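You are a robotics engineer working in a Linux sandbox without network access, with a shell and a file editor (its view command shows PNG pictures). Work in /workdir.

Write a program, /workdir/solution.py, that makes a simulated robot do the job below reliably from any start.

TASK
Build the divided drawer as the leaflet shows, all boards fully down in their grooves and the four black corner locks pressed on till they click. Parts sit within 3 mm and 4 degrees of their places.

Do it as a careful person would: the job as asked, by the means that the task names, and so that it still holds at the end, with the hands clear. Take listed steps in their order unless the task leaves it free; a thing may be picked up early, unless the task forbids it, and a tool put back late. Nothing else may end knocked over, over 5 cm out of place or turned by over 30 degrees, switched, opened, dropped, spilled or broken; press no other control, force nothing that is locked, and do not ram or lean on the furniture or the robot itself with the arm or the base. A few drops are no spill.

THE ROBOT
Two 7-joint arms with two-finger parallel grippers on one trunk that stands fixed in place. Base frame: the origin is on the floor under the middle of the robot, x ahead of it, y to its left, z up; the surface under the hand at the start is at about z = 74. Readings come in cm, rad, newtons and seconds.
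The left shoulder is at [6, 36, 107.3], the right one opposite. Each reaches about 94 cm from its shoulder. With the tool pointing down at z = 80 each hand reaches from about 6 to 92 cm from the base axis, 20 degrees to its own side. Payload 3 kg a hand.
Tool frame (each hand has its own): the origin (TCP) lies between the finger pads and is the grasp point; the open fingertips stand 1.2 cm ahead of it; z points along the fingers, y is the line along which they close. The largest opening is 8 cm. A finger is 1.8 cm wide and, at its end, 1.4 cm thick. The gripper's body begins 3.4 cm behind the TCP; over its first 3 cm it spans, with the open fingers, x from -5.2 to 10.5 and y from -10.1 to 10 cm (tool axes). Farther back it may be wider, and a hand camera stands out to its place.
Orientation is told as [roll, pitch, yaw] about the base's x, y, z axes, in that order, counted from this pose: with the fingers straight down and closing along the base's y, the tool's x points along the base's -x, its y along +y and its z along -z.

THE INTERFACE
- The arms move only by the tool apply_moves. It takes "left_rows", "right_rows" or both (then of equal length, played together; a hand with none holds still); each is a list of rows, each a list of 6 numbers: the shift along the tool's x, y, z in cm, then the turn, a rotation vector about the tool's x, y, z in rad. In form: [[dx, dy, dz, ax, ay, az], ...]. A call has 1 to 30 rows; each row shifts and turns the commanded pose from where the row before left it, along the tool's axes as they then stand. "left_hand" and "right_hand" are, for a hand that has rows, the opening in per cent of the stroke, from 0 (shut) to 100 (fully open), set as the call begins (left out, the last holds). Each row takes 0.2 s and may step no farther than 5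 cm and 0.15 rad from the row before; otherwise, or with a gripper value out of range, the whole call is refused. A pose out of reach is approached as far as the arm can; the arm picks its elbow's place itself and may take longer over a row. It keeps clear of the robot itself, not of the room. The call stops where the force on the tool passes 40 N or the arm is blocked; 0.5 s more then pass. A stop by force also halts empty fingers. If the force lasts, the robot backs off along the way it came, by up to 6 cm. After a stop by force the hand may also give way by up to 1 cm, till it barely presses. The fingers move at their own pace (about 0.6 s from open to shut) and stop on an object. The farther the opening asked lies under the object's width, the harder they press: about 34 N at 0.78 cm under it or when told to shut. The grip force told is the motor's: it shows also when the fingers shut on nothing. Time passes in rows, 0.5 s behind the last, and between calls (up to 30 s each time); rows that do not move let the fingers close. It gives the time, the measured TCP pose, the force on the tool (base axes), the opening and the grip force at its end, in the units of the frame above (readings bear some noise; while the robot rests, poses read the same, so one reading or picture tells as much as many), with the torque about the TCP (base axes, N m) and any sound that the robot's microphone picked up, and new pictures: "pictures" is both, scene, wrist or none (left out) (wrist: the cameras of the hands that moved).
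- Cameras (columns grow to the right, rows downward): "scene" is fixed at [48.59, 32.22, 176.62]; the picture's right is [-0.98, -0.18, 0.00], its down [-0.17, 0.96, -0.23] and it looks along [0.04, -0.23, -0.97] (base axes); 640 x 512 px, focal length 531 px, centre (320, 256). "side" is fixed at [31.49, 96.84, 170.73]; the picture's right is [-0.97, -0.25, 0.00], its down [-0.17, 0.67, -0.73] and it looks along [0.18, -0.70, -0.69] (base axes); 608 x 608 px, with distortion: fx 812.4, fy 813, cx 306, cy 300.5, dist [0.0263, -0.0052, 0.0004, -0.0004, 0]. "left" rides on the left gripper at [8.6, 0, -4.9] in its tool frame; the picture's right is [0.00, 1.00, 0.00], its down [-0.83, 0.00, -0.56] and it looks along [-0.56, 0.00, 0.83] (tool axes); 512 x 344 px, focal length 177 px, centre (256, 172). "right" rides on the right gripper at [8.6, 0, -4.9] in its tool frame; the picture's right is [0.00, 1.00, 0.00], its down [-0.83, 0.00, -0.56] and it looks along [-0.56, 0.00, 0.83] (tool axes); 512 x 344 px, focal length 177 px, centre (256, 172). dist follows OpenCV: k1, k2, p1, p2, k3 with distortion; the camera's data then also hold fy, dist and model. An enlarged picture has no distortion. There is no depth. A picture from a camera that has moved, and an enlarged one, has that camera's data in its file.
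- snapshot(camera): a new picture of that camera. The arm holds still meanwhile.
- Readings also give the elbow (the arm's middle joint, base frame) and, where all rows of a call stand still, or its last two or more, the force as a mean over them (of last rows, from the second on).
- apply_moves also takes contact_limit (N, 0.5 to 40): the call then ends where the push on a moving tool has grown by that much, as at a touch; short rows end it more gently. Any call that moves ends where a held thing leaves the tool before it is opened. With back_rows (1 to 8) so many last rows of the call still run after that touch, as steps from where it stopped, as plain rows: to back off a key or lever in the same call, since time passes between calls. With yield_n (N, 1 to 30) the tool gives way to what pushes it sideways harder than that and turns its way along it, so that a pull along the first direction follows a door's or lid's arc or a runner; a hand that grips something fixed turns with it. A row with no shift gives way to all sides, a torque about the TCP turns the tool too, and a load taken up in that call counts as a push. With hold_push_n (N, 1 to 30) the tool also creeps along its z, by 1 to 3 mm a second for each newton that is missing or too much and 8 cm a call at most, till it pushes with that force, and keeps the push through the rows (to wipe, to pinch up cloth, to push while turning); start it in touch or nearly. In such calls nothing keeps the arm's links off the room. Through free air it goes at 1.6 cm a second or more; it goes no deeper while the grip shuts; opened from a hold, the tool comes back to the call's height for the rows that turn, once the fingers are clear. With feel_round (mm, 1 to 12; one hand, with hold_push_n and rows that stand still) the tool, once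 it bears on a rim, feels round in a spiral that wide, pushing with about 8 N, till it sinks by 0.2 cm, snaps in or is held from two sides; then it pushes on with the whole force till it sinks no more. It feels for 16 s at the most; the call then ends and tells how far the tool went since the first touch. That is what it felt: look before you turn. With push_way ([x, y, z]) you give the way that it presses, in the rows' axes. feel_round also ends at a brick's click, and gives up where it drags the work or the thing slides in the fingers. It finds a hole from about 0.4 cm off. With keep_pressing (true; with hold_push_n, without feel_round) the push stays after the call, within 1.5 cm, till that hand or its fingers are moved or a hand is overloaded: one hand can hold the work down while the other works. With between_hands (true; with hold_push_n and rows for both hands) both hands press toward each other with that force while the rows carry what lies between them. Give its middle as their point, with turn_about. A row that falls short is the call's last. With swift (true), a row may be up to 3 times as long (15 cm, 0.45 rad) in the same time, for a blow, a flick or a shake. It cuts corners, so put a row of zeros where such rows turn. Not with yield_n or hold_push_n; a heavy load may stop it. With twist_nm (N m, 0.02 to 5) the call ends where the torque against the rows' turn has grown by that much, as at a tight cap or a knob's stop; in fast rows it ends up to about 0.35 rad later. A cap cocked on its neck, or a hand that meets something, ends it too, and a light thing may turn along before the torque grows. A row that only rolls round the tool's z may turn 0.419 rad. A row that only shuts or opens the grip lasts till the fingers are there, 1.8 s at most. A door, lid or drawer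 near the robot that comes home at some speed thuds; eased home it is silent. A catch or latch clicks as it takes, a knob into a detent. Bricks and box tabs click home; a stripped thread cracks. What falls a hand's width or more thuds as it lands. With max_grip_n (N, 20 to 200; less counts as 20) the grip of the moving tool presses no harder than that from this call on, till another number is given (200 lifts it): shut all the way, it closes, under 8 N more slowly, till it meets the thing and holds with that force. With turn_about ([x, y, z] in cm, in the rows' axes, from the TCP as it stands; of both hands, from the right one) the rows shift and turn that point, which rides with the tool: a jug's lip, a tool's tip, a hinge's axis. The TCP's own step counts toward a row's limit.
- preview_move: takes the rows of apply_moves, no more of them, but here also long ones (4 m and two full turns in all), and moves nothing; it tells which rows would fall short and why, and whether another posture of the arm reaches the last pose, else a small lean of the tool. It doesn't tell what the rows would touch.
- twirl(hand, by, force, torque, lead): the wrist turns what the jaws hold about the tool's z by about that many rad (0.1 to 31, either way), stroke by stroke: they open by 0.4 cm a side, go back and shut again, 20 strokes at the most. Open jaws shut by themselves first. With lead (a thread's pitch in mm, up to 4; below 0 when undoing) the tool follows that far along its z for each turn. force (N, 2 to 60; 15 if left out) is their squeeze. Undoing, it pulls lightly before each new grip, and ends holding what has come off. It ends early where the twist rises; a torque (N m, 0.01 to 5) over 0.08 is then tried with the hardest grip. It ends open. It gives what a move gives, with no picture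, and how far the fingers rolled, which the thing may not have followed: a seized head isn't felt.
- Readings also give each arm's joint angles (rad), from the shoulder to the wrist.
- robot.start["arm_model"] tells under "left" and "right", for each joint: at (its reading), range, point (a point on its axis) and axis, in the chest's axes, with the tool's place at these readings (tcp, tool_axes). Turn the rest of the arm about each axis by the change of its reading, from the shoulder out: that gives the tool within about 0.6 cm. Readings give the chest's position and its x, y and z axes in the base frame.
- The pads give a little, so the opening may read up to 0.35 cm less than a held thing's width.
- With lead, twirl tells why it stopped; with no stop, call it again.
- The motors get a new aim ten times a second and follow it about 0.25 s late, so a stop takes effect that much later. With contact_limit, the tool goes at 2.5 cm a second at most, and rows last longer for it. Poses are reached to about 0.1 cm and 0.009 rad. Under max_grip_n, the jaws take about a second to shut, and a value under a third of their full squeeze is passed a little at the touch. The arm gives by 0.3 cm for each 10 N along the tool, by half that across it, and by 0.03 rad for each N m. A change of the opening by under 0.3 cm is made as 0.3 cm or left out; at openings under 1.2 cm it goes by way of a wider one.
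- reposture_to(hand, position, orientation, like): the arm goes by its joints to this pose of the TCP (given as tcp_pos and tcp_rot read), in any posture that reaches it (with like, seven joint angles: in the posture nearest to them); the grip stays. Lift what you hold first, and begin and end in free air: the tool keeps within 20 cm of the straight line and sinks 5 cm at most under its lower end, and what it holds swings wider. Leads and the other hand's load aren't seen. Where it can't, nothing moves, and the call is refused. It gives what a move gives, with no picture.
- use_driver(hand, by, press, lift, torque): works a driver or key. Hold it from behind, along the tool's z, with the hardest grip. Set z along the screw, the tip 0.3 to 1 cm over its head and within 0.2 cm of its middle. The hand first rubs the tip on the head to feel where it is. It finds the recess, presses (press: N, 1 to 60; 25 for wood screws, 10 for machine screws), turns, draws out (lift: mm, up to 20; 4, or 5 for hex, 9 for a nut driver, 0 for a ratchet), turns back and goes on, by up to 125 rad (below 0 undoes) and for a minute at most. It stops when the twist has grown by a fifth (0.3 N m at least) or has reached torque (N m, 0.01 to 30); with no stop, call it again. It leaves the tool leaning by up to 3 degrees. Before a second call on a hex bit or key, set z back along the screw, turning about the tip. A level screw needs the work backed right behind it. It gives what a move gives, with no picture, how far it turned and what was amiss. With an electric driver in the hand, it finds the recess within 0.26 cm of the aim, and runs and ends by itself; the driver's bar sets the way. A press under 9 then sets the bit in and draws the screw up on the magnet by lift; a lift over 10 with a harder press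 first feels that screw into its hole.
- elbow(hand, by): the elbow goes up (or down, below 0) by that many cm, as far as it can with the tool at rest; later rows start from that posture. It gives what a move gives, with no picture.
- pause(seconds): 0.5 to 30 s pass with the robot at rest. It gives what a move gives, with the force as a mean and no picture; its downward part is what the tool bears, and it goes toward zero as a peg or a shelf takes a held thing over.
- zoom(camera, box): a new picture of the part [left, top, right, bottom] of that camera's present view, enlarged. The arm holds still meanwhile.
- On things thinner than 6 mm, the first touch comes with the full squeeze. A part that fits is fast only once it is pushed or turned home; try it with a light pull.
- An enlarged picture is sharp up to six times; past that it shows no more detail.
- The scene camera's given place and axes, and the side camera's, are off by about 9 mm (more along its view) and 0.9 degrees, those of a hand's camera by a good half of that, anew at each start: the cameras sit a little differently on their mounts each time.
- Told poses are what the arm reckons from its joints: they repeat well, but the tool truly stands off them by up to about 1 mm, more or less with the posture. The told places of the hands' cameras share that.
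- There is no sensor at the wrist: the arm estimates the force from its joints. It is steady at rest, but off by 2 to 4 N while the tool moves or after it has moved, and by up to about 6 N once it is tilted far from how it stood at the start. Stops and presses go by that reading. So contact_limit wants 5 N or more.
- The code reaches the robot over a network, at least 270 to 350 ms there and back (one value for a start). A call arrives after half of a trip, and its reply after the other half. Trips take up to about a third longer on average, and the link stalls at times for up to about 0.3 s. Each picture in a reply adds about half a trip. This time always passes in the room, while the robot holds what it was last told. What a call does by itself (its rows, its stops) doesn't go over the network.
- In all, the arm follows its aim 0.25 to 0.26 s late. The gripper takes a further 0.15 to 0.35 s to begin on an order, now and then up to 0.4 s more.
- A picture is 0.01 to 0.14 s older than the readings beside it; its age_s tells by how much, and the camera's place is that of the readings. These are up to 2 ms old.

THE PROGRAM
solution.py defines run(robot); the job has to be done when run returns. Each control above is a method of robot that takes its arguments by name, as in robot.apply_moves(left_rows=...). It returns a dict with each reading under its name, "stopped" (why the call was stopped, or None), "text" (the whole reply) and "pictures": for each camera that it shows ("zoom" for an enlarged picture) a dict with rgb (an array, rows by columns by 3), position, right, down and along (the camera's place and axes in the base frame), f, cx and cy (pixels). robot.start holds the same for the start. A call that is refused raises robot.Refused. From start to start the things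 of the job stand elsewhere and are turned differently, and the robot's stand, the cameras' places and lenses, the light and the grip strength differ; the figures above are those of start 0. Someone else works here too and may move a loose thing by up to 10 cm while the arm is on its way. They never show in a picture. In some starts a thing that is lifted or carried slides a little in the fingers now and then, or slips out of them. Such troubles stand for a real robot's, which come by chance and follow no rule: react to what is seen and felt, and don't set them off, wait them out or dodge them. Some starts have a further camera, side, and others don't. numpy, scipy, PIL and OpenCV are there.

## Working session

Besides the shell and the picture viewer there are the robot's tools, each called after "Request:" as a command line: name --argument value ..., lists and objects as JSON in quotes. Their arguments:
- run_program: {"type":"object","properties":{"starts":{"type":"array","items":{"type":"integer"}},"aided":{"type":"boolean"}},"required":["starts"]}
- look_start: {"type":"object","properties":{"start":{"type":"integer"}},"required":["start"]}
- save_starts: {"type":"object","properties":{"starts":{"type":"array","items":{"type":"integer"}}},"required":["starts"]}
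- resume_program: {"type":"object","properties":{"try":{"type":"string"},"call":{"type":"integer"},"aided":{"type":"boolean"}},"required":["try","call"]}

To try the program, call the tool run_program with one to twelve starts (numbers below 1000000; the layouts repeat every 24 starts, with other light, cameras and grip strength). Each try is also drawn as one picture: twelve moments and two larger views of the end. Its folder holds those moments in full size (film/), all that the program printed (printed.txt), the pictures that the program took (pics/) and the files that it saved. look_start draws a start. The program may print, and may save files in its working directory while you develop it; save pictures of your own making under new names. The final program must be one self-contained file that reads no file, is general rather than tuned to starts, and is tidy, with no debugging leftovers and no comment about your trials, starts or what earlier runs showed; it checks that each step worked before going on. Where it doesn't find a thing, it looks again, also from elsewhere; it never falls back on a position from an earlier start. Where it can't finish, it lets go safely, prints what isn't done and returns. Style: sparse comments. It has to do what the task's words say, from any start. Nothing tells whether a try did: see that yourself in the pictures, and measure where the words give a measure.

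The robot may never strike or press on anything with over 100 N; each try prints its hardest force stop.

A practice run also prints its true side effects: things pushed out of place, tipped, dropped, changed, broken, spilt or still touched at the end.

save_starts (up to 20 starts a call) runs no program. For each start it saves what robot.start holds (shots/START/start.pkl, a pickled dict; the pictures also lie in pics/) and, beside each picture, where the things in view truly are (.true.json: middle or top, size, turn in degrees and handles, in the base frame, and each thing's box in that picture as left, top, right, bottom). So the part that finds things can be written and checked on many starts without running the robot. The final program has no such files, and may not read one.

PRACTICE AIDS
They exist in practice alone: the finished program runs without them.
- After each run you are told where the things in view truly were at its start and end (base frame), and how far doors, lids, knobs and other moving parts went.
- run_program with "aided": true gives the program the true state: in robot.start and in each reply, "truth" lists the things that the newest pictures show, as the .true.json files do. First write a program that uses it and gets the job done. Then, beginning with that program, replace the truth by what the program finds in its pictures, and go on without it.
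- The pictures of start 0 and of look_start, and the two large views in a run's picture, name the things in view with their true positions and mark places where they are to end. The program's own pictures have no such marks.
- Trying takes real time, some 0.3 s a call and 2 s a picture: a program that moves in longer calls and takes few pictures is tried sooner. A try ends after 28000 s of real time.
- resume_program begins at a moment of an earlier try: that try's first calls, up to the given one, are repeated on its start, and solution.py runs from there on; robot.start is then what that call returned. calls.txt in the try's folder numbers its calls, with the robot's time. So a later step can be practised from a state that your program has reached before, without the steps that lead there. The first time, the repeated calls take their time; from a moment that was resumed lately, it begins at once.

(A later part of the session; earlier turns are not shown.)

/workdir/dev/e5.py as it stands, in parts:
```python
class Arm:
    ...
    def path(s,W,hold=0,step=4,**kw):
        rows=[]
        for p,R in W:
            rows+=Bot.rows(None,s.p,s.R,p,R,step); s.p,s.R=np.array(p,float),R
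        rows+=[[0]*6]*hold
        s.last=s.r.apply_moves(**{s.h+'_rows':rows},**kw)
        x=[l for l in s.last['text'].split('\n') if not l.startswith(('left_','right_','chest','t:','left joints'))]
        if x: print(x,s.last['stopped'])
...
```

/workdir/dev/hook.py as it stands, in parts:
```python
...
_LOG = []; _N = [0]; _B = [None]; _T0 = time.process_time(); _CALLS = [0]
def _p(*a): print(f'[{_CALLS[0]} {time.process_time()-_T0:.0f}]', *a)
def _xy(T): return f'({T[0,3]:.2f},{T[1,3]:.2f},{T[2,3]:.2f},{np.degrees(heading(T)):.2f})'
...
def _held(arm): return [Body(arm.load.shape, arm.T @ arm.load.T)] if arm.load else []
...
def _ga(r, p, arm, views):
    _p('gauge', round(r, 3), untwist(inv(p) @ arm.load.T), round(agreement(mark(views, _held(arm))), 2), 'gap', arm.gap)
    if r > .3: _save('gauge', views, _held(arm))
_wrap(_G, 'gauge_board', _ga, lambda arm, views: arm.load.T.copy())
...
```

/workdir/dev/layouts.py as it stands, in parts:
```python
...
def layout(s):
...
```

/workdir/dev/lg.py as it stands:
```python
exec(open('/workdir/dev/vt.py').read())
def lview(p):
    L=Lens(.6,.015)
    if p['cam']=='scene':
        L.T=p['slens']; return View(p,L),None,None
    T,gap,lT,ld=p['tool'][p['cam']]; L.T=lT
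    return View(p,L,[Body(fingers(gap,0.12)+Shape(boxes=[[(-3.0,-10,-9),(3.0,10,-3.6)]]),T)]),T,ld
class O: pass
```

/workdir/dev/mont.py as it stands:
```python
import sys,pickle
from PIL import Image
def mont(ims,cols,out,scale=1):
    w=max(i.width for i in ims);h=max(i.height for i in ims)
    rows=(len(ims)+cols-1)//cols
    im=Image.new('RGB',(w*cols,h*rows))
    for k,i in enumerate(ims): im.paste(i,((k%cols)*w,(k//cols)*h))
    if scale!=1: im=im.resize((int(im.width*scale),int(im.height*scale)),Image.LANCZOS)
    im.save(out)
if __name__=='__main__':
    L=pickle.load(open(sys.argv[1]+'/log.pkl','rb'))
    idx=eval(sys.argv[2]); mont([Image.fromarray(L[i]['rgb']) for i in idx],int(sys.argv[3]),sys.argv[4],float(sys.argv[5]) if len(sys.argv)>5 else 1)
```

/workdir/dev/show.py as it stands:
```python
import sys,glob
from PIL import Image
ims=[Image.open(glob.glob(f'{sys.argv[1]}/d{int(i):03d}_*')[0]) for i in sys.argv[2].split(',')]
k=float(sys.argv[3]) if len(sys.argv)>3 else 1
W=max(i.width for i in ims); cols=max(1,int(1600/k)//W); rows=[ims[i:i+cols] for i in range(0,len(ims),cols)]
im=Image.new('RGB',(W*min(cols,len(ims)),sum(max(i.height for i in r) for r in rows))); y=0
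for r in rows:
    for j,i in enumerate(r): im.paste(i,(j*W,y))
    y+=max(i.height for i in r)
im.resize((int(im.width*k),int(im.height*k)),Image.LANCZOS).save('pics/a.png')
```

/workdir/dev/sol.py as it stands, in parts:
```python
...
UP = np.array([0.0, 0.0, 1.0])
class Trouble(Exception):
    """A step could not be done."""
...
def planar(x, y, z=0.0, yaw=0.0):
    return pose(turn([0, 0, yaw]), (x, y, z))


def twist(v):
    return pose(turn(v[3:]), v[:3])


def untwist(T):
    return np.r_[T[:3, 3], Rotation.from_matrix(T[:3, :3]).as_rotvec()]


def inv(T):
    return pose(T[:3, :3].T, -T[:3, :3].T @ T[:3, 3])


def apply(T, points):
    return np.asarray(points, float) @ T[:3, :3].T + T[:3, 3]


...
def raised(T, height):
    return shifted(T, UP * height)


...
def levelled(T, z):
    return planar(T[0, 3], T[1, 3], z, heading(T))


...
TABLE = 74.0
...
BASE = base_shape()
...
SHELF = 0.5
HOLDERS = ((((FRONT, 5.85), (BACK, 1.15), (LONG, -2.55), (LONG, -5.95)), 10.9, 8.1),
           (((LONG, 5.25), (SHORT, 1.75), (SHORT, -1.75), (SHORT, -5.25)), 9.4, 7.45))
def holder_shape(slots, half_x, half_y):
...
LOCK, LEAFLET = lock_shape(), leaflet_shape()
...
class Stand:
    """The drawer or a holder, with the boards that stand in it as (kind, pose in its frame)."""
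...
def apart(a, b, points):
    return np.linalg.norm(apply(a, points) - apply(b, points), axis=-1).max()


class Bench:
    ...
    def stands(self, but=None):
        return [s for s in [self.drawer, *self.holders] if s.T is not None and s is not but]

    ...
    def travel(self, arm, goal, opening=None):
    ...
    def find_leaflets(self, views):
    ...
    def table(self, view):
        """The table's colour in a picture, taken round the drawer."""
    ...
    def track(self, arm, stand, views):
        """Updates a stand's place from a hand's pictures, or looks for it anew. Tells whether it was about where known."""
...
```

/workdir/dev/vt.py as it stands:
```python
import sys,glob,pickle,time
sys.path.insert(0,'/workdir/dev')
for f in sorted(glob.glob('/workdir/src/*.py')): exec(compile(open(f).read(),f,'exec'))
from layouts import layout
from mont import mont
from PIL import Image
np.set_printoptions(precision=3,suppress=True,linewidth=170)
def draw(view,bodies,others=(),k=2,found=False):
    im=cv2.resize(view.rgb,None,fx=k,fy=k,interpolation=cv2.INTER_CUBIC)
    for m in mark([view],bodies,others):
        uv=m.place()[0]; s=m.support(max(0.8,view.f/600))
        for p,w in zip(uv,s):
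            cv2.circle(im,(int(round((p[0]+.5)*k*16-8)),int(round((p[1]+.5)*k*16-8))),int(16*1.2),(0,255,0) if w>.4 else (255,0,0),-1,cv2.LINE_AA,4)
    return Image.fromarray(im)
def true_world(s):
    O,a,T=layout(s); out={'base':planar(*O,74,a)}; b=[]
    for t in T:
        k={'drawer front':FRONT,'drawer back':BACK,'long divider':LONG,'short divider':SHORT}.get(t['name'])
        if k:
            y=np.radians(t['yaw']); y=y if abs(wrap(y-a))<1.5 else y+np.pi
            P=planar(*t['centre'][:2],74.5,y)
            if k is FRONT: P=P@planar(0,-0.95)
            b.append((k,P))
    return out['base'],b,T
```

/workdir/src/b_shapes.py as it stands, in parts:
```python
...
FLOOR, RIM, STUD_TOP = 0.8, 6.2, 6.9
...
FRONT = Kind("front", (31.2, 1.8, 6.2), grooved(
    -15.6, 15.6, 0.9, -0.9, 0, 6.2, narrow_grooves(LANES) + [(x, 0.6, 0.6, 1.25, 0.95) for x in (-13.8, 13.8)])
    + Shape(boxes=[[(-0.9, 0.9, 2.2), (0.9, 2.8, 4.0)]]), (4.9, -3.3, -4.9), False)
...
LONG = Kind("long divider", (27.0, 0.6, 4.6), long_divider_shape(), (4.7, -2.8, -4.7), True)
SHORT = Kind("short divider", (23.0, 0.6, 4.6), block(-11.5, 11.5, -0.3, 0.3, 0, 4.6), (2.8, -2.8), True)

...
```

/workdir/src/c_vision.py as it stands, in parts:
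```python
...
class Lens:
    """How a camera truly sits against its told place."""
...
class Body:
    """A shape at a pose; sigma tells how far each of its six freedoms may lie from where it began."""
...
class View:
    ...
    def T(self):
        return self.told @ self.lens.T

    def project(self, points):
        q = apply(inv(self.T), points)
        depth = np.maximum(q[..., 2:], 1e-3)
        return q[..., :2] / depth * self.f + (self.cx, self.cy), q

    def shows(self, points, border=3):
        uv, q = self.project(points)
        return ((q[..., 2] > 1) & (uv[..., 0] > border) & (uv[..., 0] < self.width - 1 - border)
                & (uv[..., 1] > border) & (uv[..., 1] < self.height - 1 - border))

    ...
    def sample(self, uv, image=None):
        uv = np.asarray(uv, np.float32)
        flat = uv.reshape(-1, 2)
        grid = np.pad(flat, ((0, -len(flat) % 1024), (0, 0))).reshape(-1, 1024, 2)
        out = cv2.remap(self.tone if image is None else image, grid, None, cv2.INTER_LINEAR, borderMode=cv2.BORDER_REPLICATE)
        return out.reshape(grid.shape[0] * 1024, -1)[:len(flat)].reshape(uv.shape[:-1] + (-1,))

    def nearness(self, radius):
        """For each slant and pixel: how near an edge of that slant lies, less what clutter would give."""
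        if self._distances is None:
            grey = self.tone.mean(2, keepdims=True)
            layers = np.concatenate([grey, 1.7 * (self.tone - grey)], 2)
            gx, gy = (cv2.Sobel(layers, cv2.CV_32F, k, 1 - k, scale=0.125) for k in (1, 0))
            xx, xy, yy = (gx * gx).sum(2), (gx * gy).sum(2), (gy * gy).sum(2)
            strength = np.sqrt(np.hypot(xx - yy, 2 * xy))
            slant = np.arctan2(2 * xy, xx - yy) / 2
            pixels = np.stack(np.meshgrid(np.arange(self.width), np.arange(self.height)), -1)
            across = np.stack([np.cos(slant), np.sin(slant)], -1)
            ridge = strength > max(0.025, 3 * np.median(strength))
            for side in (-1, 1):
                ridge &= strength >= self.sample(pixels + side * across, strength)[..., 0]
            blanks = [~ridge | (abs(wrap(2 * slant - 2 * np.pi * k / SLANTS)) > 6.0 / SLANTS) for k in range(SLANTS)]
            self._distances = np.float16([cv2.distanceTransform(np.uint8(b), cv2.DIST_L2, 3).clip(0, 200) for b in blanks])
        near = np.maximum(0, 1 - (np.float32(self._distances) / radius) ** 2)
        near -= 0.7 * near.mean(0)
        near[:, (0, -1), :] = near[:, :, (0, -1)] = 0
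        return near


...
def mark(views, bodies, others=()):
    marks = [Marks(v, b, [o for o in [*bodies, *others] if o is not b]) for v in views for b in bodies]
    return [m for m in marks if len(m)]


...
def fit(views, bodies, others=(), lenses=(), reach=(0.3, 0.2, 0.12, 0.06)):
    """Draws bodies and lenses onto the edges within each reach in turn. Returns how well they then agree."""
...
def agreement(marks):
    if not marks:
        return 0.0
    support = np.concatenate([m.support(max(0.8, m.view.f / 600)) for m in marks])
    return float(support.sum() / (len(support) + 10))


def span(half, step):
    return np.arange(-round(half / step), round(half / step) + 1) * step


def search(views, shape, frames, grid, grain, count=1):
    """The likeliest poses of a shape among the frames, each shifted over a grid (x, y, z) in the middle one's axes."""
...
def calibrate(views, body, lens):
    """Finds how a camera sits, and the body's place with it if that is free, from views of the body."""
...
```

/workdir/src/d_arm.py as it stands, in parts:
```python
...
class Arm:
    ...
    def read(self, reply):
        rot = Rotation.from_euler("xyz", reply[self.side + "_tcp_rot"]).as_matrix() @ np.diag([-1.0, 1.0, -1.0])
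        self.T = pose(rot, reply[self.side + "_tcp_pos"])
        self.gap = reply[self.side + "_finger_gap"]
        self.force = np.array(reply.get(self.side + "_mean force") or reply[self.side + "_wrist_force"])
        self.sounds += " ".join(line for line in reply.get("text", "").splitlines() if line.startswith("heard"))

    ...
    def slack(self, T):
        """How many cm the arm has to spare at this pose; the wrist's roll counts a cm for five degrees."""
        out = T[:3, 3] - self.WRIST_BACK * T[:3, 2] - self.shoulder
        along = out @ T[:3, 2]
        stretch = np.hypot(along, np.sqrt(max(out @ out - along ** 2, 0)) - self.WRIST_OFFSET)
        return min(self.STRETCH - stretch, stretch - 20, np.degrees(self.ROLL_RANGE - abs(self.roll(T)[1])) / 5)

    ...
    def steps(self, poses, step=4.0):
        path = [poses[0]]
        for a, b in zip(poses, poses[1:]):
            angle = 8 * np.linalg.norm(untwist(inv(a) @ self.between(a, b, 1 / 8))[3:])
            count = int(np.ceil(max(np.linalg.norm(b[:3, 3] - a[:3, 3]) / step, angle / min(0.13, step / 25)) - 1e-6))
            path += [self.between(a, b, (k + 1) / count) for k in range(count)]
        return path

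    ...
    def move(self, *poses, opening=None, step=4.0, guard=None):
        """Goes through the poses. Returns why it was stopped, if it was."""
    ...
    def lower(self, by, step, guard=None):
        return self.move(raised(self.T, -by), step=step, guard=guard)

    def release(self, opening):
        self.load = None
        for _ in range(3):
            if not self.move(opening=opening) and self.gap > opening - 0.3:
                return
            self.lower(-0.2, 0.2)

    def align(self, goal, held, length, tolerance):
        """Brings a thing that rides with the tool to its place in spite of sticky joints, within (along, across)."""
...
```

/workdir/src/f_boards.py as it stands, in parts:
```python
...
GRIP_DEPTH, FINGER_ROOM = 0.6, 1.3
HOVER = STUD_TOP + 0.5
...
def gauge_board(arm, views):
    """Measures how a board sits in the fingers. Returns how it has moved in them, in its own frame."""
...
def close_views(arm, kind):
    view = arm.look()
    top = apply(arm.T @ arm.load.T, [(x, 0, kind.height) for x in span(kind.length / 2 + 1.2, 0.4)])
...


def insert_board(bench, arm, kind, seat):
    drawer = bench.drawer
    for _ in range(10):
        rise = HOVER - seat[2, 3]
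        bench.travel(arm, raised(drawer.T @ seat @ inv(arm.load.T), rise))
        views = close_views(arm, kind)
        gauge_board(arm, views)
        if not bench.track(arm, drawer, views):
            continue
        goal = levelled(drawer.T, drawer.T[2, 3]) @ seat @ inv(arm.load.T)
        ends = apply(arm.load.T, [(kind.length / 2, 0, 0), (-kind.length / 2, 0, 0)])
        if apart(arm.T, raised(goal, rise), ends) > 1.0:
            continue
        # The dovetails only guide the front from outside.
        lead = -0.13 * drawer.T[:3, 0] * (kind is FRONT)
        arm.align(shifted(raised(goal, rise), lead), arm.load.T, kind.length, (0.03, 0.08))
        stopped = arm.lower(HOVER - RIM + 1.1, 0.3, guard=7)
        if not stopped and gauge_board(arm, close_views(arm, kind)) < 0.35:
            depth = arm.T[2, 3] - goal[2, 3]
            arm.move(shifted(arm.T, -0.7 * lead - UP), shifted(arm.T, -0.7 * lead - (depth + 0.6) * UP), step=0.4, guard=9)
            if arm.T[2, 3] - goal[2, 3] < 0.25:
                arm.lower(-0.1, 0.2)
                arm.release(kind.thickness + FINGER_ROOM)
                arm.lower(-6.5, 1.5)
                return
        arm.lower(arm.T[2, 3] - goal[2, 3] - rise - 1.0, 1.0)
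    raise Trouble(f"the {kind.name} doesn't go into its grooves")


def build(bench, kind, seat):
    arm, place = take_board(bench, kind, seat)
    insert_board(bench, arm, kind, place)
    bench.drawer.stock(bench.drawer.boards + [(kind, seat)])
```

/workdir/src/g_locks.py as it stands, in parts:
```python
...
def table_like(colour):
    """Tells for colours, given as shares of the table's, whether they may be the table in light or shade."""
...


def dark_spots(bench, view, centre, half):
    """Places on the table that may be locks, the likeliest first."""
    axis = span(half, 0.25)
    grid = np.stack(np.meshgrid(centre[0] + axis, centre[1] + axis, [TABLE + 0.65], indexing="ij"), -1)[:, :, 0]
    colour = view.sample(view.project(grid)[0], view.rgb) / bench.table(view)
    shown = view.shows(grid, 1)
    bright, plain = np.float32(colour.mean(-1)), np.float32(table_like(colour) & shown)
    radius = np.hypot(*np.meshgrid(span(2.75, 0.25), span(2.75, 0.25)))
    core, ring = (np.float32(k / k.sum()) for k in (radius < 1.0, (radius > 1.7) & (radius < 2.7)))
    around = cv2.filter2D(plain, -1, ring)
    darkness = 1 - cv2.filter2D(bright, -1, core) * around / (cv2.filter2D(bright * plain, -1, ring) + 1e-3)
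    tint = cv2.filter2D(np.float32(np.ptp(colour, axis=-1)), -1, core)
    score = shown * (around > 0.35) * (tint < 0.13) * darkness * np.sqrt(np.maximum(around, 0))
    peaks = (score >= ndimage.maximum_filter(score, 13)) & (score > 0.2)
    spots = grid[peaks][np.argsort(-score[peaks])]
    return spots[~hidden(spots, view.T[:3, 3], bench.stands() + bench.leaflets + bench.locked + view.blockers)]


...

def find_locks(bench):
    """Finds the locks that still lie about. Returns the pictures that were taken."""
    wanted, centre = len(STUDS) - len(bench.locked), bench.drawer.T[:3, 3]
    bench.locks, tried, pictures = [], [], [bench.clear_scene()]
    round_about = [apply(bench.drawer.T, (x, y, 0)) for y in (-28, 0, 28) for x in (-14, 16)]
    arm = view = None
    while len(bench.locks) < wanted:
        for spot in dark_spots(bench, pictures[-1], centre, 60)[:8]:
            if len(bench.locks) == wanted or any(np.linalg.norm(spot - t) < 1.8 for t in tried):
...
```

View /workdir/pics/a.png

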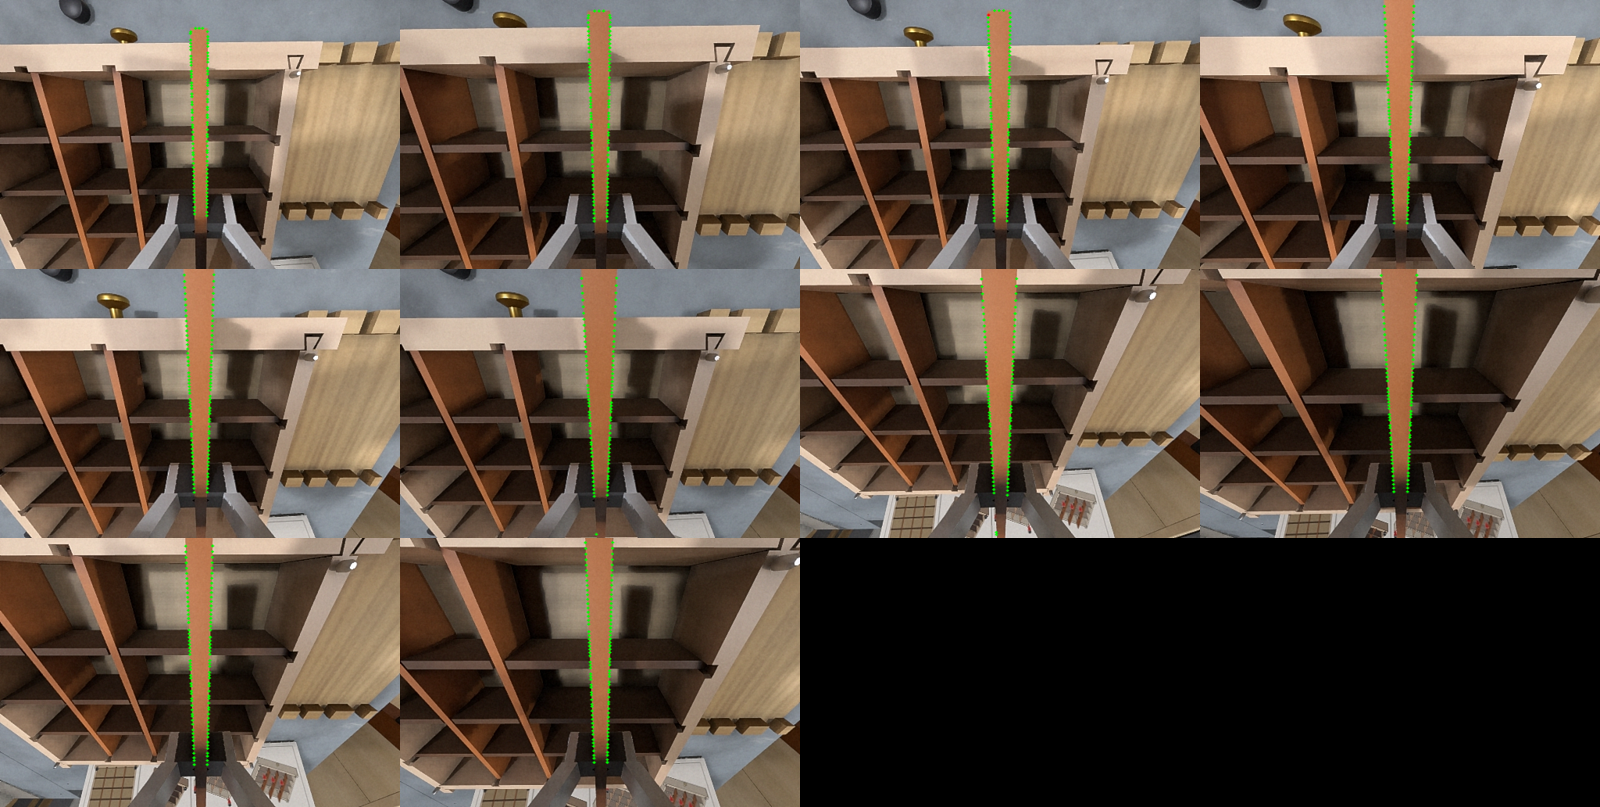

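```bash
cd /workdir; python3 - <<'EOF'
p='src/f_boards.py'; s=open(p).read()
a=s.index('def insert_board'); b=s.index('def build(')
s=s[:a]+'''def way_in(kind, low):
    """A board's poses, from over the rim to well inside its grooves, against its seat but with heights over the table."""
    if kind is FRONT:  # the dovetails guide it from outside only
        return [planar(0, 0.13, HOVER), planar(0, 0.13, RIM - 1.1)], planar(0, 0.04)
    corner = planar(low * kind.length / 2, 0)
    slanted = corner @ twist([0, 0, 0, 0, low * 0.05, 0]) @ inv(corner)
    # The low end enters first and goes to the back of its groove, which leaves all the play to the other end.
    way = [planar(-0.15 * low, 0, z) @ slanted for z in (HOVER, RIM - 0.7, RIM - 0.7)] + [planar(0.12 * low, 0, RIM - 0.7) @ slanted] * 2
    return way + [planar(0.12 * low, 0, RIM - 0.8), planar(0, 0, RIM - 1.2)], np.eye(4)


def insert_board(bench, arm, kind, seat):
    drawer, ends = bench.drawer, [(kind.length / 2, 0, 0), (-kind.length / 2, 0, 0)]
    bias = caught = 0
    for _ in range(10):
        bench.travel(arm, drawer.T @ levelled(seat, HOVER) @ inv(arm.load.T))
        views = close_views(arm, kind)
        gauge_board(arm, views)
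        if not bench.track(arm, drawer, views):
            continue
        place, hold = levelled(drawer.T, drawer.T[2, 3]) @ levelled(seat, 0) @ planar(bias, 0), inv(arm.load.T)
        if apart(arm.T @ arm.load.T, raised(place, HOVER), ends) > 1.0:
            continue
        low = caught or max((-1, 1), key=lambda end: arm.slack(place @ way_in(kind, end)[0][0] @ hold))
        way, inside = way_in(kind, low)
        arm.align(place @ way[0] @ hold, arm.load.T, kind.length, (0.04 if kind is FRONT else 0.06, 0.08))
        stopped = arm.move(*(place @ T @ hold for T in way[1:]), step=0.3, guard=7)
        slip = gauge_board(arm, close_views(arm, kind))
        if not stopped and apart(slip, np.eye(4), ends) < 0.35:
            arm.move(*(raised(place @ inside @ hold, z) for z in (RIM - 2.1, seat[2, 3] - 0.6)), step=0.4, guard=9)
            if (arm.T @ arm.load.T)[2, 3] - place[2, 3] - seat[2, 3] < 0.25:
                arm.lower(-0.1, 0.2)
                arm.release(kind.thickness + FINGER_ROOM)
                arm.lower(-6.5, 1.5)
                return
        elif abs(slip[2, 0]) > 0.02 and kind is not FRONT:
            caught = np.sign(slip[2, 0])
            bias = np.clip(bias - 0.1 * caught, -0.3, 0.3)
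        arm.lower(apply(arm.T @ arm.load.T, ends)[:, 2].min() - place[2, 3] - HOVER - 0.5, 1.0)
    raise Trouble(f"the {kind.name} doesn't go into its grooves")


'''+s[b:]
open(p,'w').write(s)
p='src/d_arm.py'; s=open(p).read()
s=s.replace("count = int(np.ceil(max(np.linalg.norm(b[:3, 3] - a[:3, 3]) / step, angle / min(0.13, step / 25)) - 1e-6))","count = int(np.ceil(max(np.linalg.norm(b[:3, 3] - a[:3, 3]) / step, angle / min(0.13, step / 25), 1) - 1e-6))")
open(p,'w').write(s)
p='src/b_shapes.py'; s=open(p).read()
s=s.replace("(2.8, -2.8), True)","(3.3, 2.0, -2.8), True)")
open(p,'w').write(s)
p='dev/hook.py'; s=open(p).read()
s=s.replace("def _p(*a): print(f'[{_CALLS[0]} {time.process_time()-_T0:.0f}]', *a)","_F = open('trace.txt', 'w')\ndef _p(*a): print(f'[{_CALLS[0]} {time.process_time()-_T0:.0f}]', *a, file=_F, flush=True)")
s=s.replace("""    _p('gauge', round(r, 3), untwist(inv(p) @ arm.load.T), round(agreement(mark(views, _held(arm))), 2), 'gap', arm.gap)
    if r > .3:""","""    r = apart(r, np.eye(4), [(13, 0, 0), (-13, 0, 0)])
    _p('gauge', round(r, 3), untwist(inv(p) @ arm.load.T), round(agreement(mark(views, _held(arm))), 2), 'gap', arm.gap)
    if r > .3:""")
open(p,'w').write(s)
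EOF
cat dev/layouts.py; cat dev/t7.py | head -50; ls shots/0 shots/0/pics; python3 -c "
import json;d=json.load(open('shots/0/pics/000_scene.true.json'));print(str(d)[:1500])"
```

```text
import json,glob,numpy as np
def layout(s):
    s%=24
    th={}
    for f in glob.glob(f'/workdir/shots/{s}/pics/*.true.json'):
        for t in json.load(open(f))['things']: th[(t['name'],tuple(t['centre']))]=t
    T=list(th.values())
    if s%24==12: T.append(dict(name='drawer base',centre=[73.25,3.6,77.4],yaw=-90.))
    if s%24==19: T.append(dict(name='drawer base',centre=[48.25,-1.4,77.4],yaw=-90.))
    b=[t for t in T if t['name']=='drawer base'][0]
    a=np.radians(b['yaw']+90); O=np.array(b['centre'][:2])-0.75*np.array([np.cos(a),np.sin(a)])
    return O,a,T
exec(open('/workdir/dev/t3.py').read().replace("__name__=='__main__'","0"))
CAL=pickle.load(open('dev/cal.pkl','rb'))
ims=[]
def sheet(x0,z0,x1,z1,w=21):
    c=[(x0,-w,z0),(x0,w,z0),(x1,w,z1),(x1,-w,z1)]
    return Shape([[a,b] for a,b in zip(c,c[1:]+c[:1])])
for s in(0,):
    L=pickle.load(open(f'runs/011_start{s}/log.pkl','rb')); B,boards,T=true_world(s)
    T=T+[t for p in L for t in (p['truth'] or [])]
    t=[t for t in T if t['size'][2]>20]; t=min(t,key=lambda t:np.hypot(*(np.array(t['centre'][:2])-B[:2,3]))); print(t)
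    y=np.radians(t['yaw']); y=min([y+k*np.pi/2 for k in range(4)],key=lambda y:abs(wrap(y-heading(B))))
    P=planar(*t['centre'][:2],74,y)
    lens=Lens(.9,.016); vs=View(L[0],lens); base=Body(BASE,CAL[s,'right'][1]); bs=[Body(k.shape,Q) for (k,_),Q in zip(boards,CAL[s,'right'][2])]
    b=Body(BASE,search([vs],BASE,base.T,(span(3,.3),span(3,.3),span(3,1),span(.035,.0175)),.3)[0],[1,1,1,.02,.02,.03]); fit([vs],[b]); m=Marks(vs,b); m.match(2); m.body=base; m.reach=100; settle([m],[lens]); print(fit([vs],[base]+bs,(),[lens]),untwist(lens.T))
    V=[vs]
    for h,i in(('left',1),('left',2),('right',12),('right',13)):
        l=Lens(.6,.015); l.T=CAL[s,h][0]; V.append(View(L[i],l))
    lf=Body(sheet(-9.65,0.1,5.5,26.4),P,[1,1,1,.02,.05,.02]); print(fit(V,[lf],reach=(1.5,1.2,1,.8,.5,.3,.2,.1)),untwist(inv(P)@lf.T))
    ims+=[draw(v,[lf],k=1) for v in V[:5]]
mont(ims,3,'pics/a.png')
shots/0:
pics
start.pkl

shots/0/pics:
000_left.json
000_left.png
000_left.true.json
000_right.json
000_right.png
000_right.true.json
000_scene.json
000_scene.png
000_scene.true.json
000_side.json
000_side.png
000_side.true.json
{'time_s': 0.0, 'things': [{'name': 'drawer front', 'centre': [51.5, 36.0, 77.6], 'size': [31.2, 3.7, 6.2], 'yaw': 180.0, 'tilt': 0, 'foot_top_z': [74.5, 80.7], 'box': [208, 378, 386, 422]}, {'name': 'drawer back', 'centre': [51.5, 30.4, 77.2], 'size': [27.0, 1.2, 5.4], 'yaw': 180.0, 'tilt': 0, 'foot_top_z': [74.5, 79.9], 'box': [227, 355, 321, 380]}, {'name': 'long divider', 'centre': [51.5, 26.7, 76.8], 'size': [27.0, 0.6, 4.6], 'yaw': 0.0, 'tilt': 0, 'foot_top_z': [74.5, 79.1], 'box': [232, 337, 323, 358]}, {'name': 'long divider', 'centre': [51.5, 23.3, 76.8], 'size': [27.0, 0.6, 4.6], 'yaw': 0.0, 'tilt': 0, 'foot_top_z': [74.5, 79.1], 'box': [236, 318, 313, 337]}, {'name':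 'long divider', 'centre': [51.3, -15.5, 76.8], 'size': [27.0, 0.6, 4.6], 'yaw': 6.0, 'tilt': 0, 'foot_top_z': [74.5, 79.1], 'box': [278, 134, 414, 156]}, {'name': 'short divider', 'centre': [51.7, -19.0, 76.8], 'size': [23.0, 0.6, 4.6], 'yaw': 6.0, 'tilt': 0, 'foot_top_z': [74.5, 79.1], 'box': [289, 119, 404, 140]}, {'name': 'short divider', 'centre': [52.0, -22.5, 76.8], 'size': [23.0, 0.6, 4.6], 'yaw': 6.0, 'tilt': 0, 'foot_top_z': [74.5, 79.1], 'box': [291, 103, 405, 124]}, {'name': 'short divider', 'centre': [52.4, -25.9, 76.8], 'size': [23.0, 0.6, 4.6], 'yaw': 6.0, 'tilt': 0, 'foot_top_z': [74.5, 79.1], 'box': [292, 88, 406, 109]}, {'name': 'corner lock', 'centre': [35.9, -21.5, 74.6], 'size': [2.2, 2.2, 1.3], 'yaw': 112.0, 'tilt': 0, 'foot_top_z': [74.0, 75.3], 'box': [416, 130, 428, 142]}, {'nam
```

```bash
cd /workdir; cat > dev/t10.py <<'EOF'
exec(open('/workdir/dev/vt.py').read())
for s in range(24):
    O,a,T=layout(s); D=planar(*O,74,a)
    rel=lambda t: apply(inv(D),t['centre'])[:2].round(0).astype(int).tolist()
    other=[(t['name'][:12],rel(t)) for t in T if not any(w in t['name'] for w in('divider','drawer','corner lock','holder'))]
    print(s,O.round(0),round(np.degrees(a)),'locks',[rel(t) for t in T if t['name']=='corner lock'],'H',[rel(t) for t in T if 'holder' in t['name']],other)
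O,a,T=layout(0)
for t in T:
    if 'divider' not in t['name']: print(t['name'],t['centre'],t['size'],t['yaw'])
EOF
python3 dev/t10.py
```

```text
0 [53.  4.] 0 locks [[-17, -25], [17, -17], [8, -36], [19, -32]] H [[-1, 26], [-1, -24]] [('blue valve', [10, -42])]
1 [63.  4.] 0 locks [[-18, -27], [11, -35], [18, -21], [22, -15]] H [[-1, -24], [3, 26]] [('blue valve', [10, -42])]
2 [53.  4.] 0 locks [[-18, -24], [21, -26], [19, -31], [15, -24]] H [[0, 24], [-1, -25]] [('blue valve', [10, -42])]
3 [ 48. -31.] 0 locks [[-19, -21], [-11, -37], [-18, -6], [21, -25]] H [[-1, -25], [-4, 24]] []
4 [ 47. -41.] 0 locks [[-16, -32], [17, -24], [-17, -2], [18, -8]] H [[1, 25], [-1, -25]] []
5 [52. -6.] 0 locks [[-17, -2], [17, -22], [-18, -32], [-15, -11]] H [[2, 25], [-3, -24]] []
6 [ 48. -31.] 0 locks [[-17, -9], [-12, -36], [-16, -24], [16, -34]] H [[2, 25], [0, -25]] [('blue valve', [10, -42])]
7 [48. -1.] 0 locks [[-16, -30], [-16, -24], [-16, -35], [17, -29]] H [[3, 24], [-1, -25]] [('blue valve', [10, -42])]
8 [59.  8.] 45 locks [[-20, -28], [12, -30], [-18, -14], [8, -37]] H [[-4, -25], [-1, 25]] [('blue valve', [11, -42])]
9 [ 47. -31.] 0 locks [[-17, -26], [-7, -35], [18, -16], [7, -36]] H [[3, 25], [-1, -24]] [('blue valve', [11, -42])]
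10 [57. -1.] 0 locks [[-16, -19], [-20, -30], [16, -34], [10, -18]] H [[-4, -28], [-3, 25]] [('blue valve', [11, -42])]
11 [59. 15.] 45 locks [[-18, -25], [22, -17], [0, -35], [-19, -36]] H [[-1, 24]] []
12 [72.  4.] 0 locks [[-16, -8], [-18, -28], [-17, -14], [15, -32]] H [[-3, -27], [0, 25]] [('blue valve', [10, -42]), ('blue valve', [10, -48])]
13 [53.  4.] 0 locks [[-15, -37], [-18, -30], [21, -30], [14, -34]] H [[1, -25], [5, 25]] [('blue valve', [10, -42])]
14 [47. -1.] 0 locks [[-19, -18], [-16, -9], [-16, -32], [-18, -23]] H [[1, -28], [6, 25]] [('blue valve', [11, -42])]
15 [63.  4.] 0 locks [[-17, -12], [-19, -25], [-14, -35], [16, -31]] H [[-4, 25], [0, -25]] [('blue valve', [10, -42])]
16 [47. -1.] 0 locks [[-17, -6], [-16, -17], [16, -32], [8, -19]] H [[-1, 26], [-5, -29]] []
17 [63.  4.] 45 locks [[-19, -8], [-17, -3], [4, -35], [-18, -29]] H [[6, 25], [-1, -24]] []
18 [ 53. -36.] 0 locks [[-16, -30], [-20, -19], [-18, 4], [19, -8]] H [[1, 24], [0, -25]] [('blue valve', [10, -42])]
19 [48. -1.] 0 locks [[-18, -31], [-5, -35], [15, -30], [20, -36]] H [[-1, -25]] [('blue valve', [10, -42]), ('red valve', [18, -42]), ('blue valve', [10, -48])]
20 [68. -1.] 0 locks [[-15, -29], [-17, -2], [18, -34], [-13, -34]] H [[0, -24], [0, 25]] [('blue valve', [10, -42])]
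21 [67. -1.] 0 locks [[-19, -24], [13, -31], [13, -23], [-15, -36]] H [[-4, -24], [0, 26]] [('blue valve', [11, -42])]
22 [72. -6.] 0 locks [[-16, -30], [-18, -9], [3, -36], [20, -33]] H [[-1, 24], [3, -24]] []
23 [67. -1.] 0 locks [[-16, -5], [-17, -29], [2, -36], [19, -16]] H [[-1, -25], [4, 25]] [('blue valve', [11, -42])]
drawer front [51.5, 36.0, 77.6] [31.2, 3.7, 6.2] 180.0
drawer back [51.5, 30.4, 77.2] [27.0, 1.2, 5.4] 180.0
corner lock [35.9, -21.5, 74.6] [2.2, 2.2, 1.3] 112.0
corner lock [69.2, -13.1, 74.6] [2.2, 2.2, 1.3] 16.0
corner lock [60.4, -32.3, 74.6] [2.2, 2.2, 1.3] -37.0
corner lock [71.3, -28.9, 74.6] [2.2, 2.2, 1.3] -132.0
wide board holder [51.5, 29.2, 74.9] [16.2, 21.8, 1.9] -90.0
narrow board holder [51.9, -20.7, 74.9] [14.9, 18.8, 1.9] -84.0
blue valve [63.0, -38.5, 76.7] [2.7, 3.6, 5.4] -90.0
drawer base [53.3, 3.6, 77.4] [28.8, 25.7, 6.9] -90.0
```

```bash
cd /workdir; grep -h "leaflets\|find drawer" runs/014_start*/printed.txt | cut -c1-200
```

```text
[5 4] find drawer (53.13,4.43,74.00,0.09)
[5 8] leaflets ['(86.76,3.84,74.02,-11.04)']
[14 41] leaflets ['(85.84,3.22,74.06,-9.51)']
[5 4] find drawer (63.13,4.34,74.00,-0.18)
[5 9] leaflets ['(99.64,0.56,73.99,-0.27)']
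[14 42] leaflets ['(97.84,0.74,73.99,0.17)']
[5 4] find drawer (52.46,-31.84,74.00,179.70)
[5 9] leaflets ['(78.93,-25.74,74.00,4.38)']
[16 42] leaflets ['(75.20,-25.90,73.91,4.29)']
[5 4] find drawer (60.32,9.27,74.00,45.03)
[5 9] leaflets ['(89.83,27.77,74.01,49.69)']
[14 41] leaflets ['(88.43,24.78,73.96,49.65)']
```

```bash
cd /workdir; grep -A1 "fit_lock \[ 60.397\|fit_lock \[ 71.147\|fit_lock \[ 68.647\|fit_lock \[ 35.9" runs/014_start0/printed.txt | grep pic; python3 dev/show.py runs/014_start0 23,27,28,30 0.75
```

```text
[183 53] pic 23 lock
[198 54] pic 27 lock
[203 54] pic 28 lock
[315 65] pic 62 lock
```

View /workdir/pics/a.png

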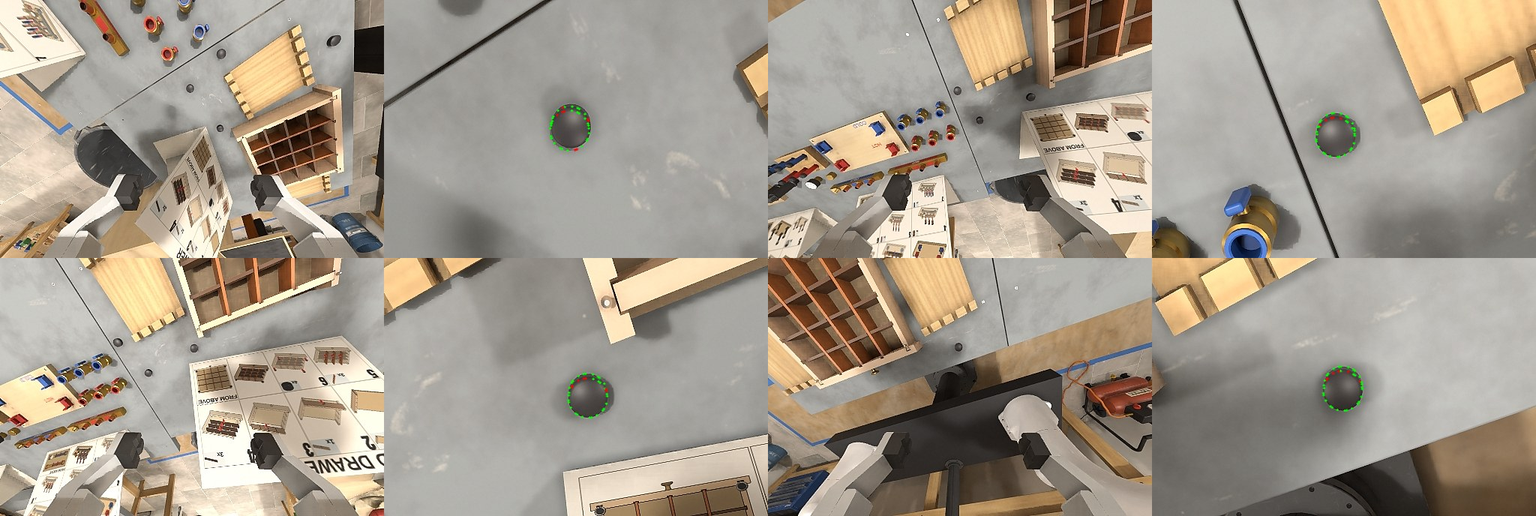

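```bash
cd /workdir; python3 - <<'EOF'
p='src/c_vision.py'; s=open(p).read()
s=s.replace('''    def nearness(self, radius):''','''    def bare(self, points, bodies):
        """Tells for each point whether its pixel is in the picture and clear of the bodies' outlines."""
        mask = np.ones((self.height, self.width), np.uint8)
        for body in [*bodies, *self.blockers]:
            for box in body.shape.boxes:
                uv, q = self.project(apply(body.T, list(itertools.product(*box.T))))
                if q[:, 2].min() > 0.3:
                    cv2.fillConvexPoly(mask, cv2.convexHull(np.int32(uv.round())), 0)
        return self.shows(points, 1) & (self.sample(self.project(points)[0], mask)[..., 0] > 0)

    def nearness(self, radius):''')
open(p,'w').write(s)
p='src/g_locks.py'; s=open(p).read()
a=s.index('def dark_spots'); b=s.index('def find_locks')
s=s[:a]+'''def dark_spots(bench, view):
    """Places on the table that may be locks, the likeliest first."""
    centre, axis = bench.drawer.T[:2, 3], span(55, 0.25)
    grid = np.stack(np.meshgrid(centre[0] + axis, centre[1] + axis, [TABLE + 0.65], indexing="ij"), -1)[:, :, 0]
    colour = view.sample(view.project(grid)[0], view.rgb) / bench.table(view)
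    bright, bare = colour.mean(-1), view.bare(grid, bench.stands() + bench.leaflets + bench.locked)
    plain = table_like(colour) & bare
    dx, dy = np.meshgrid(span(2.75, 0.25), span(2.75, 0.25))
    radius, sector = np.hypot(dx, dy), np.arctan2(dy, dx) // (np.pi / 4) % 8

    def mean(values, where):
        return cv2.filter2D(np.float32(values), -1, np.float32(where / where.sum()))

    core, ring = (radius > 0.4) & (radius < 1.0), (radius > 1.7) & (radius < 2.7)
    beside = [(mean(bright * bare, ring & (sector == k)) + 0.1) / (mean(bare, ring & (sector == k)) + 0.1) for k in range(8)]
    darkness = 1 - mean(bright, core) / np.maximum(np.sort(beside, axis=0)[1], 0.05)
    score = darkness * (mean(plain, ring) / (mean(bare, ring) + 0.1)) ** 2
    score *= (mean(bare, core) > 0.4) & (mean(np.ptp(colour, axis=-1), core) < 0.15) & (grid[..., 0] > 20)
    score /= 1 + (np.linalg.norm(grid[..., :2] - centre, axis=-1) / 55) ** 4
    peaks = (score >= ndimage.maximum_filter(score, 11)) & (score > 0.08)
    return grid[peaks][np.argsort(-score[peaks])] - 0.65 * UP


def fit_lock(bench, views, place, within):
    """Fits a lock that stands near a place. Returns how sure that is, and the lock."""
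    view, others = views[-1], bench.stands() + bench.leaflets
    T = search([view], LOCK, [planar(*place)], (span(within, 0.15), span(within, 0.15), [0]), 0.15)[0]
    lock = Body(LOCK, T, [0.5, 0.5, 0.02, 0.002, 0.002, 0.002])
    score = fit(views, [lock], others, reach=(0.3, 0.2, 0.15, 0.1))
    lock.sigma = None
    circle = np.array([(np.cos(a), np.sin(a), 0) for a in np.arange(24) * np.pi / 12])
    inside, outside = (apply(lock.T, circle * radius + 0.65 * UP) for radius in (0.8, 2.2))
    inside, outside = inside[view.bare(inside, others)], outside[view.bare(outside, others)]
    if min(len(inside), len(outside)) < 6:
        return 0.0, lock
    inside, outside = (view.sample(view.project(p)[0], view.rgb) + 1.0 for p in (inside, outside))
    colour = np.percentile(inside, 40, axis=0) / np.percentile(outside, 70, axis=0)
    return score * (colour.mean() < 0.72) * (np.ptp(colour) < 0.25), lock


'''+s[b:]
open(p,'w').write(s)
EOF
cat > dev/t11.py <<'EOF'
exec(open('/workdir/dev/lg.py').read())
import json,os
class FB(Bench):
    def __init__(s):
        s.drawer=Stand('drawer',BASE); s.holders=[Stand("holder", holder_shape(*h), [(kind, planar(0, y, SHELF)) for kind, y in h[0]]) for h in HOLDERS]
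        s.leaflets,s.locks,s.locked=[],[],[]; s.table_colour=None
def holders(b,s):
    O_,a,T=layout(s)
    for t in T:
        if 'holder' in t['name']:
            h=b.holders['narrow' in t['name']]
            key=[u for u in T if u['name']==('long divider' if 'narrow' in t['name'] else 'drawer front') and np.hypot(*(np.array(u['centre'][:2])-t['centre'][:2]))<9]
            P=planar(*t['centre'][:2],74,np.radians(t['yaw']+90))
            if key and apply(inv(P),key[0]['centre'])[1]<0: P=P@planar(0,0,0,np.pi)
            h.T=P
if __name__=='__main__':
  for s in list(range(24))+[32,36,46,60]+list(range(1000,1008)):
    st=pickle.load(open(f'shots/{s}/start.pkl','rb')); b=FB(); b.drawer.T=true_world(s)[0]; holders(b,s)
    lens=Lens(1,.02); v=View(st['pictures']['scene'],lens)
    q=calibrate([v],Body(BASE,b.drawer.T),lens)
    if q<.3: lens.T=np.eye(4)
    t=time.time(); sp=dark_spots(b,v); dt=time.time()-t
    tr=[t['centre'] for t in json.load(open(f'shots/{s}/pics/000_scene.true.json'))['things'] if t['name']=='corner lock']
    rk=[]
    for c in tr:
        d=np.linalg.norm(sp[:,:2]-c[:2],axis=1); rk.append(int(np.flatnonzero(d<(1.5 if q>.3 else 3))[0]) if (d<(1.5 if q>.3 else 3)).any() else None)
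    print(s,round(q,2),len(sp),rk,round(dt,1))
EOF
python3 dev/t11.py
```

```text
0 0.65 42 [2, 1, 4, None] 0.2
1 0.53 47 [6, 11, 5, 2] 0.2
2 0.75 44 [8, 5, 6, 4] 0.2
3 0.39 37 [3, 7, 1, 0] 0.2
4 0.59 44 [21, 9, 4, 5] 0.2
5 0.77 66 [15, 1, 7, 9] 0.2
6 0.75 50 [3, 9, 5, 10] 0.2
7 0.74 45 [5, 6, 8, None] 0.2
8 0.7 39 [None, 0, None, 2] 0.2
9 0.71 48 [None, 9, 3, 13] 0.2
10 0.47 43 [5, 16, 26, 2] 0.2
11 0.75 39 [5, 2, 8, 12] 0.2
12 0.5 50 [7, 4, 33, 0] 0.2
13 0.49 56 [11, 5, 4, 6] 0.2
14 0.7 56 [10, 7, 8, 4] 0.2
15 0.76 70 [9, 3, 7, None] 0.2
16 0.74 40 [5, 2, None, 1] 0.2
17 0.72 40 [None, 5, 2, 7] 0.2
18 0.79 51 [32, 8, 1, 3] 0.2
19 0.65 48 [5, 4, 3, 6] 0.2
20 0.73 52 [6, 3, 5, 14] 0.2
21 0.74 55 [15, 6, 7, 34] 0.2
22 0.75 47 [1, 0, 4, 2] 0.2
23 0.74 72 [3, 5, 8, 4] 0.2
32 0.64 44 [10, 0, None, 2] 0.2
36 0.75 49 [5, 7, 2, 3] 0.2
46 0.77 48 [4, 18, 5, 3] 0.2
60 0.68 46 [3, 23, 1, 0] 0.2
1000 0.7 48 [0, 6, None, 1] 0.2
1001 0.69 52 [None, 5, 2, None] 0.2
1002 0.44 45 [7, 10, 4, 1] 0.2
1003 0.72 49 [5, 7, 2, 6] 0.2
1004 0.27 36 [2, 7, 1, 3] 0.2
1005 0.7 69 [None, 2, 1, 4] 0.2
1006 0.72 68 [3, 1, 6, 5] 0.2
1007 0.72 60 [9, 2, 3, 1] 0.2
```

```bash
cd /workdir; cat > dev/t12.py <<'EOF'
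exec(open('/workdir/dev/t11.py').read().replace("__name__=='__main__'","0"))
ims=[]; LF={}
if os.path.exists('dev/lf.pkl'): LF=pickle.load(open('dev/lf.pkl','rb'))
for s in list(range(24)):
    st=pickle.load(open(f'shots/{s}/start.pkl','rb')); b=FB(); b.drawer.T=true_world(s)[0]; holders(b,s)
    lens=Lens(1,.02); v=View(st['pictures']['scene'],lens)
    if s not in LF:
        q=calibrate([v],Body(BASE,b.drawer.T),lens)
        if q<.3: lens.T=np.eye(4)
        b.find_leaflets([v]); LF[s]=(lens.T,[l.T for l in b.leaflets])
    lens.T=LF[s][0]; b.leaflets=[Body(LEAFLET,T) for T in LF[s][1]]
    sp=dark_spots(b,v)
    tr=[t['centre'] for t in json.load(open(f'shots/{s}/pics/000_scene.true.json'))['things'] if t['name']=='corner lock']
    rk=[]
    for c in tr:
        d=np.linalg.norm(sp[:,:2]-c[:2],axis=1); rk.append(int(np.flatnonzero(d<1.5)[0]) if (d<1.5).any() else None)
    print(s,len(sp),rk,[untwist(inv(b.drawer.T)@l.T)[[0,1,5]].round(2).tolist() for l in b.leaflets])
    im=v.rgb.copy()
    for i,p in enumerate(sp[:10]):
        u=v.project(p+.65*UP)[0].astype(int); cv2.circle(im,tuple(u.tolist()),10,(255,0,0),1); cv2.putText(im,str(i),(int(u[0])+10,int(u[1])),0,.5,(255,255,0),1)
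    for c in tr: cv2.circle(im,tuple(v.project(np.array(c))[0].astype(int).tolist()),13,(0,255,0),1)
    ims.append(Image.fromarray(im))
pickle.dump(LF,open('dev/lf.pkl','wb'))
mont([ims[int(i)] for i in sys.argv[1].split(',')],2,'pics/a.png')
EOF
python3 dev/t12.py 0,8,10,21
```

```text
0 42 [2, 1, 4, None] [[33.51, -0.44, -0.18]]
1 41 [6, 11, 5, 2] [[35.34, -3.0, -0.0]]
2 41 [8, 5, 6, 4] [[36.76, -11.85, -0.0]]
3 35 [3, 7, 1, 0] [[27.73, 5.59, 0.08]]
4 42 [21, 9, 4, 5] [[33.23, 6.81, 0.14]]
5 66 [15, 1, 7, 9] []
6 48 [3, 9, 5, 10] [[30.75, -12.96, -0.04]]
7 45 [5, 6, 8, None] []
8 38 [None, 0, None, 2] [[32.54, -8.7, 0.08]]
9 42 [None, 8, 2, 12] [[33.55, -0.14, -0.12]]
10 43 [5, 16, 26, 2] [[35.12, 5.73, 0.0]]
11 30 [4, 1, 7, 11] [[31.84, 9.16, -0.22]]
12 44 [6, 4, 30, 0] [[30.72, -6.08, -0.3]]
13 44 [10, 4, 3, 5] [[36.79, -9.01, -0.02]]
14 56 [10, 7, 8, 4] []
15 70 [9, 3, 7, None] []
16 37 [5, 2, None, 1] [[33.19, 4.7, 0.11]]
17 28 [None, 3, None, None] [[31.55, -6.81, -0.01], [-0.72, -28.68, 1.6]]
18 51 [32, 8, 1, 3] []
19 44 [5, 4, 3, 6] [[29.86, -8.13, -0.01]]
20 45 [6, 3, 5, 13] [[36.12, -12.03, -0.02]]
21 52 [15, 6, 7, 33] [[30.83, -1.05, 0.14]]
22 46 [1, 0, 4, 2] [[26.31, 12.31, 0.03]]
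23 58 [2, 4, 7, 3] [[31.95, 10.06, -0.02]]
```

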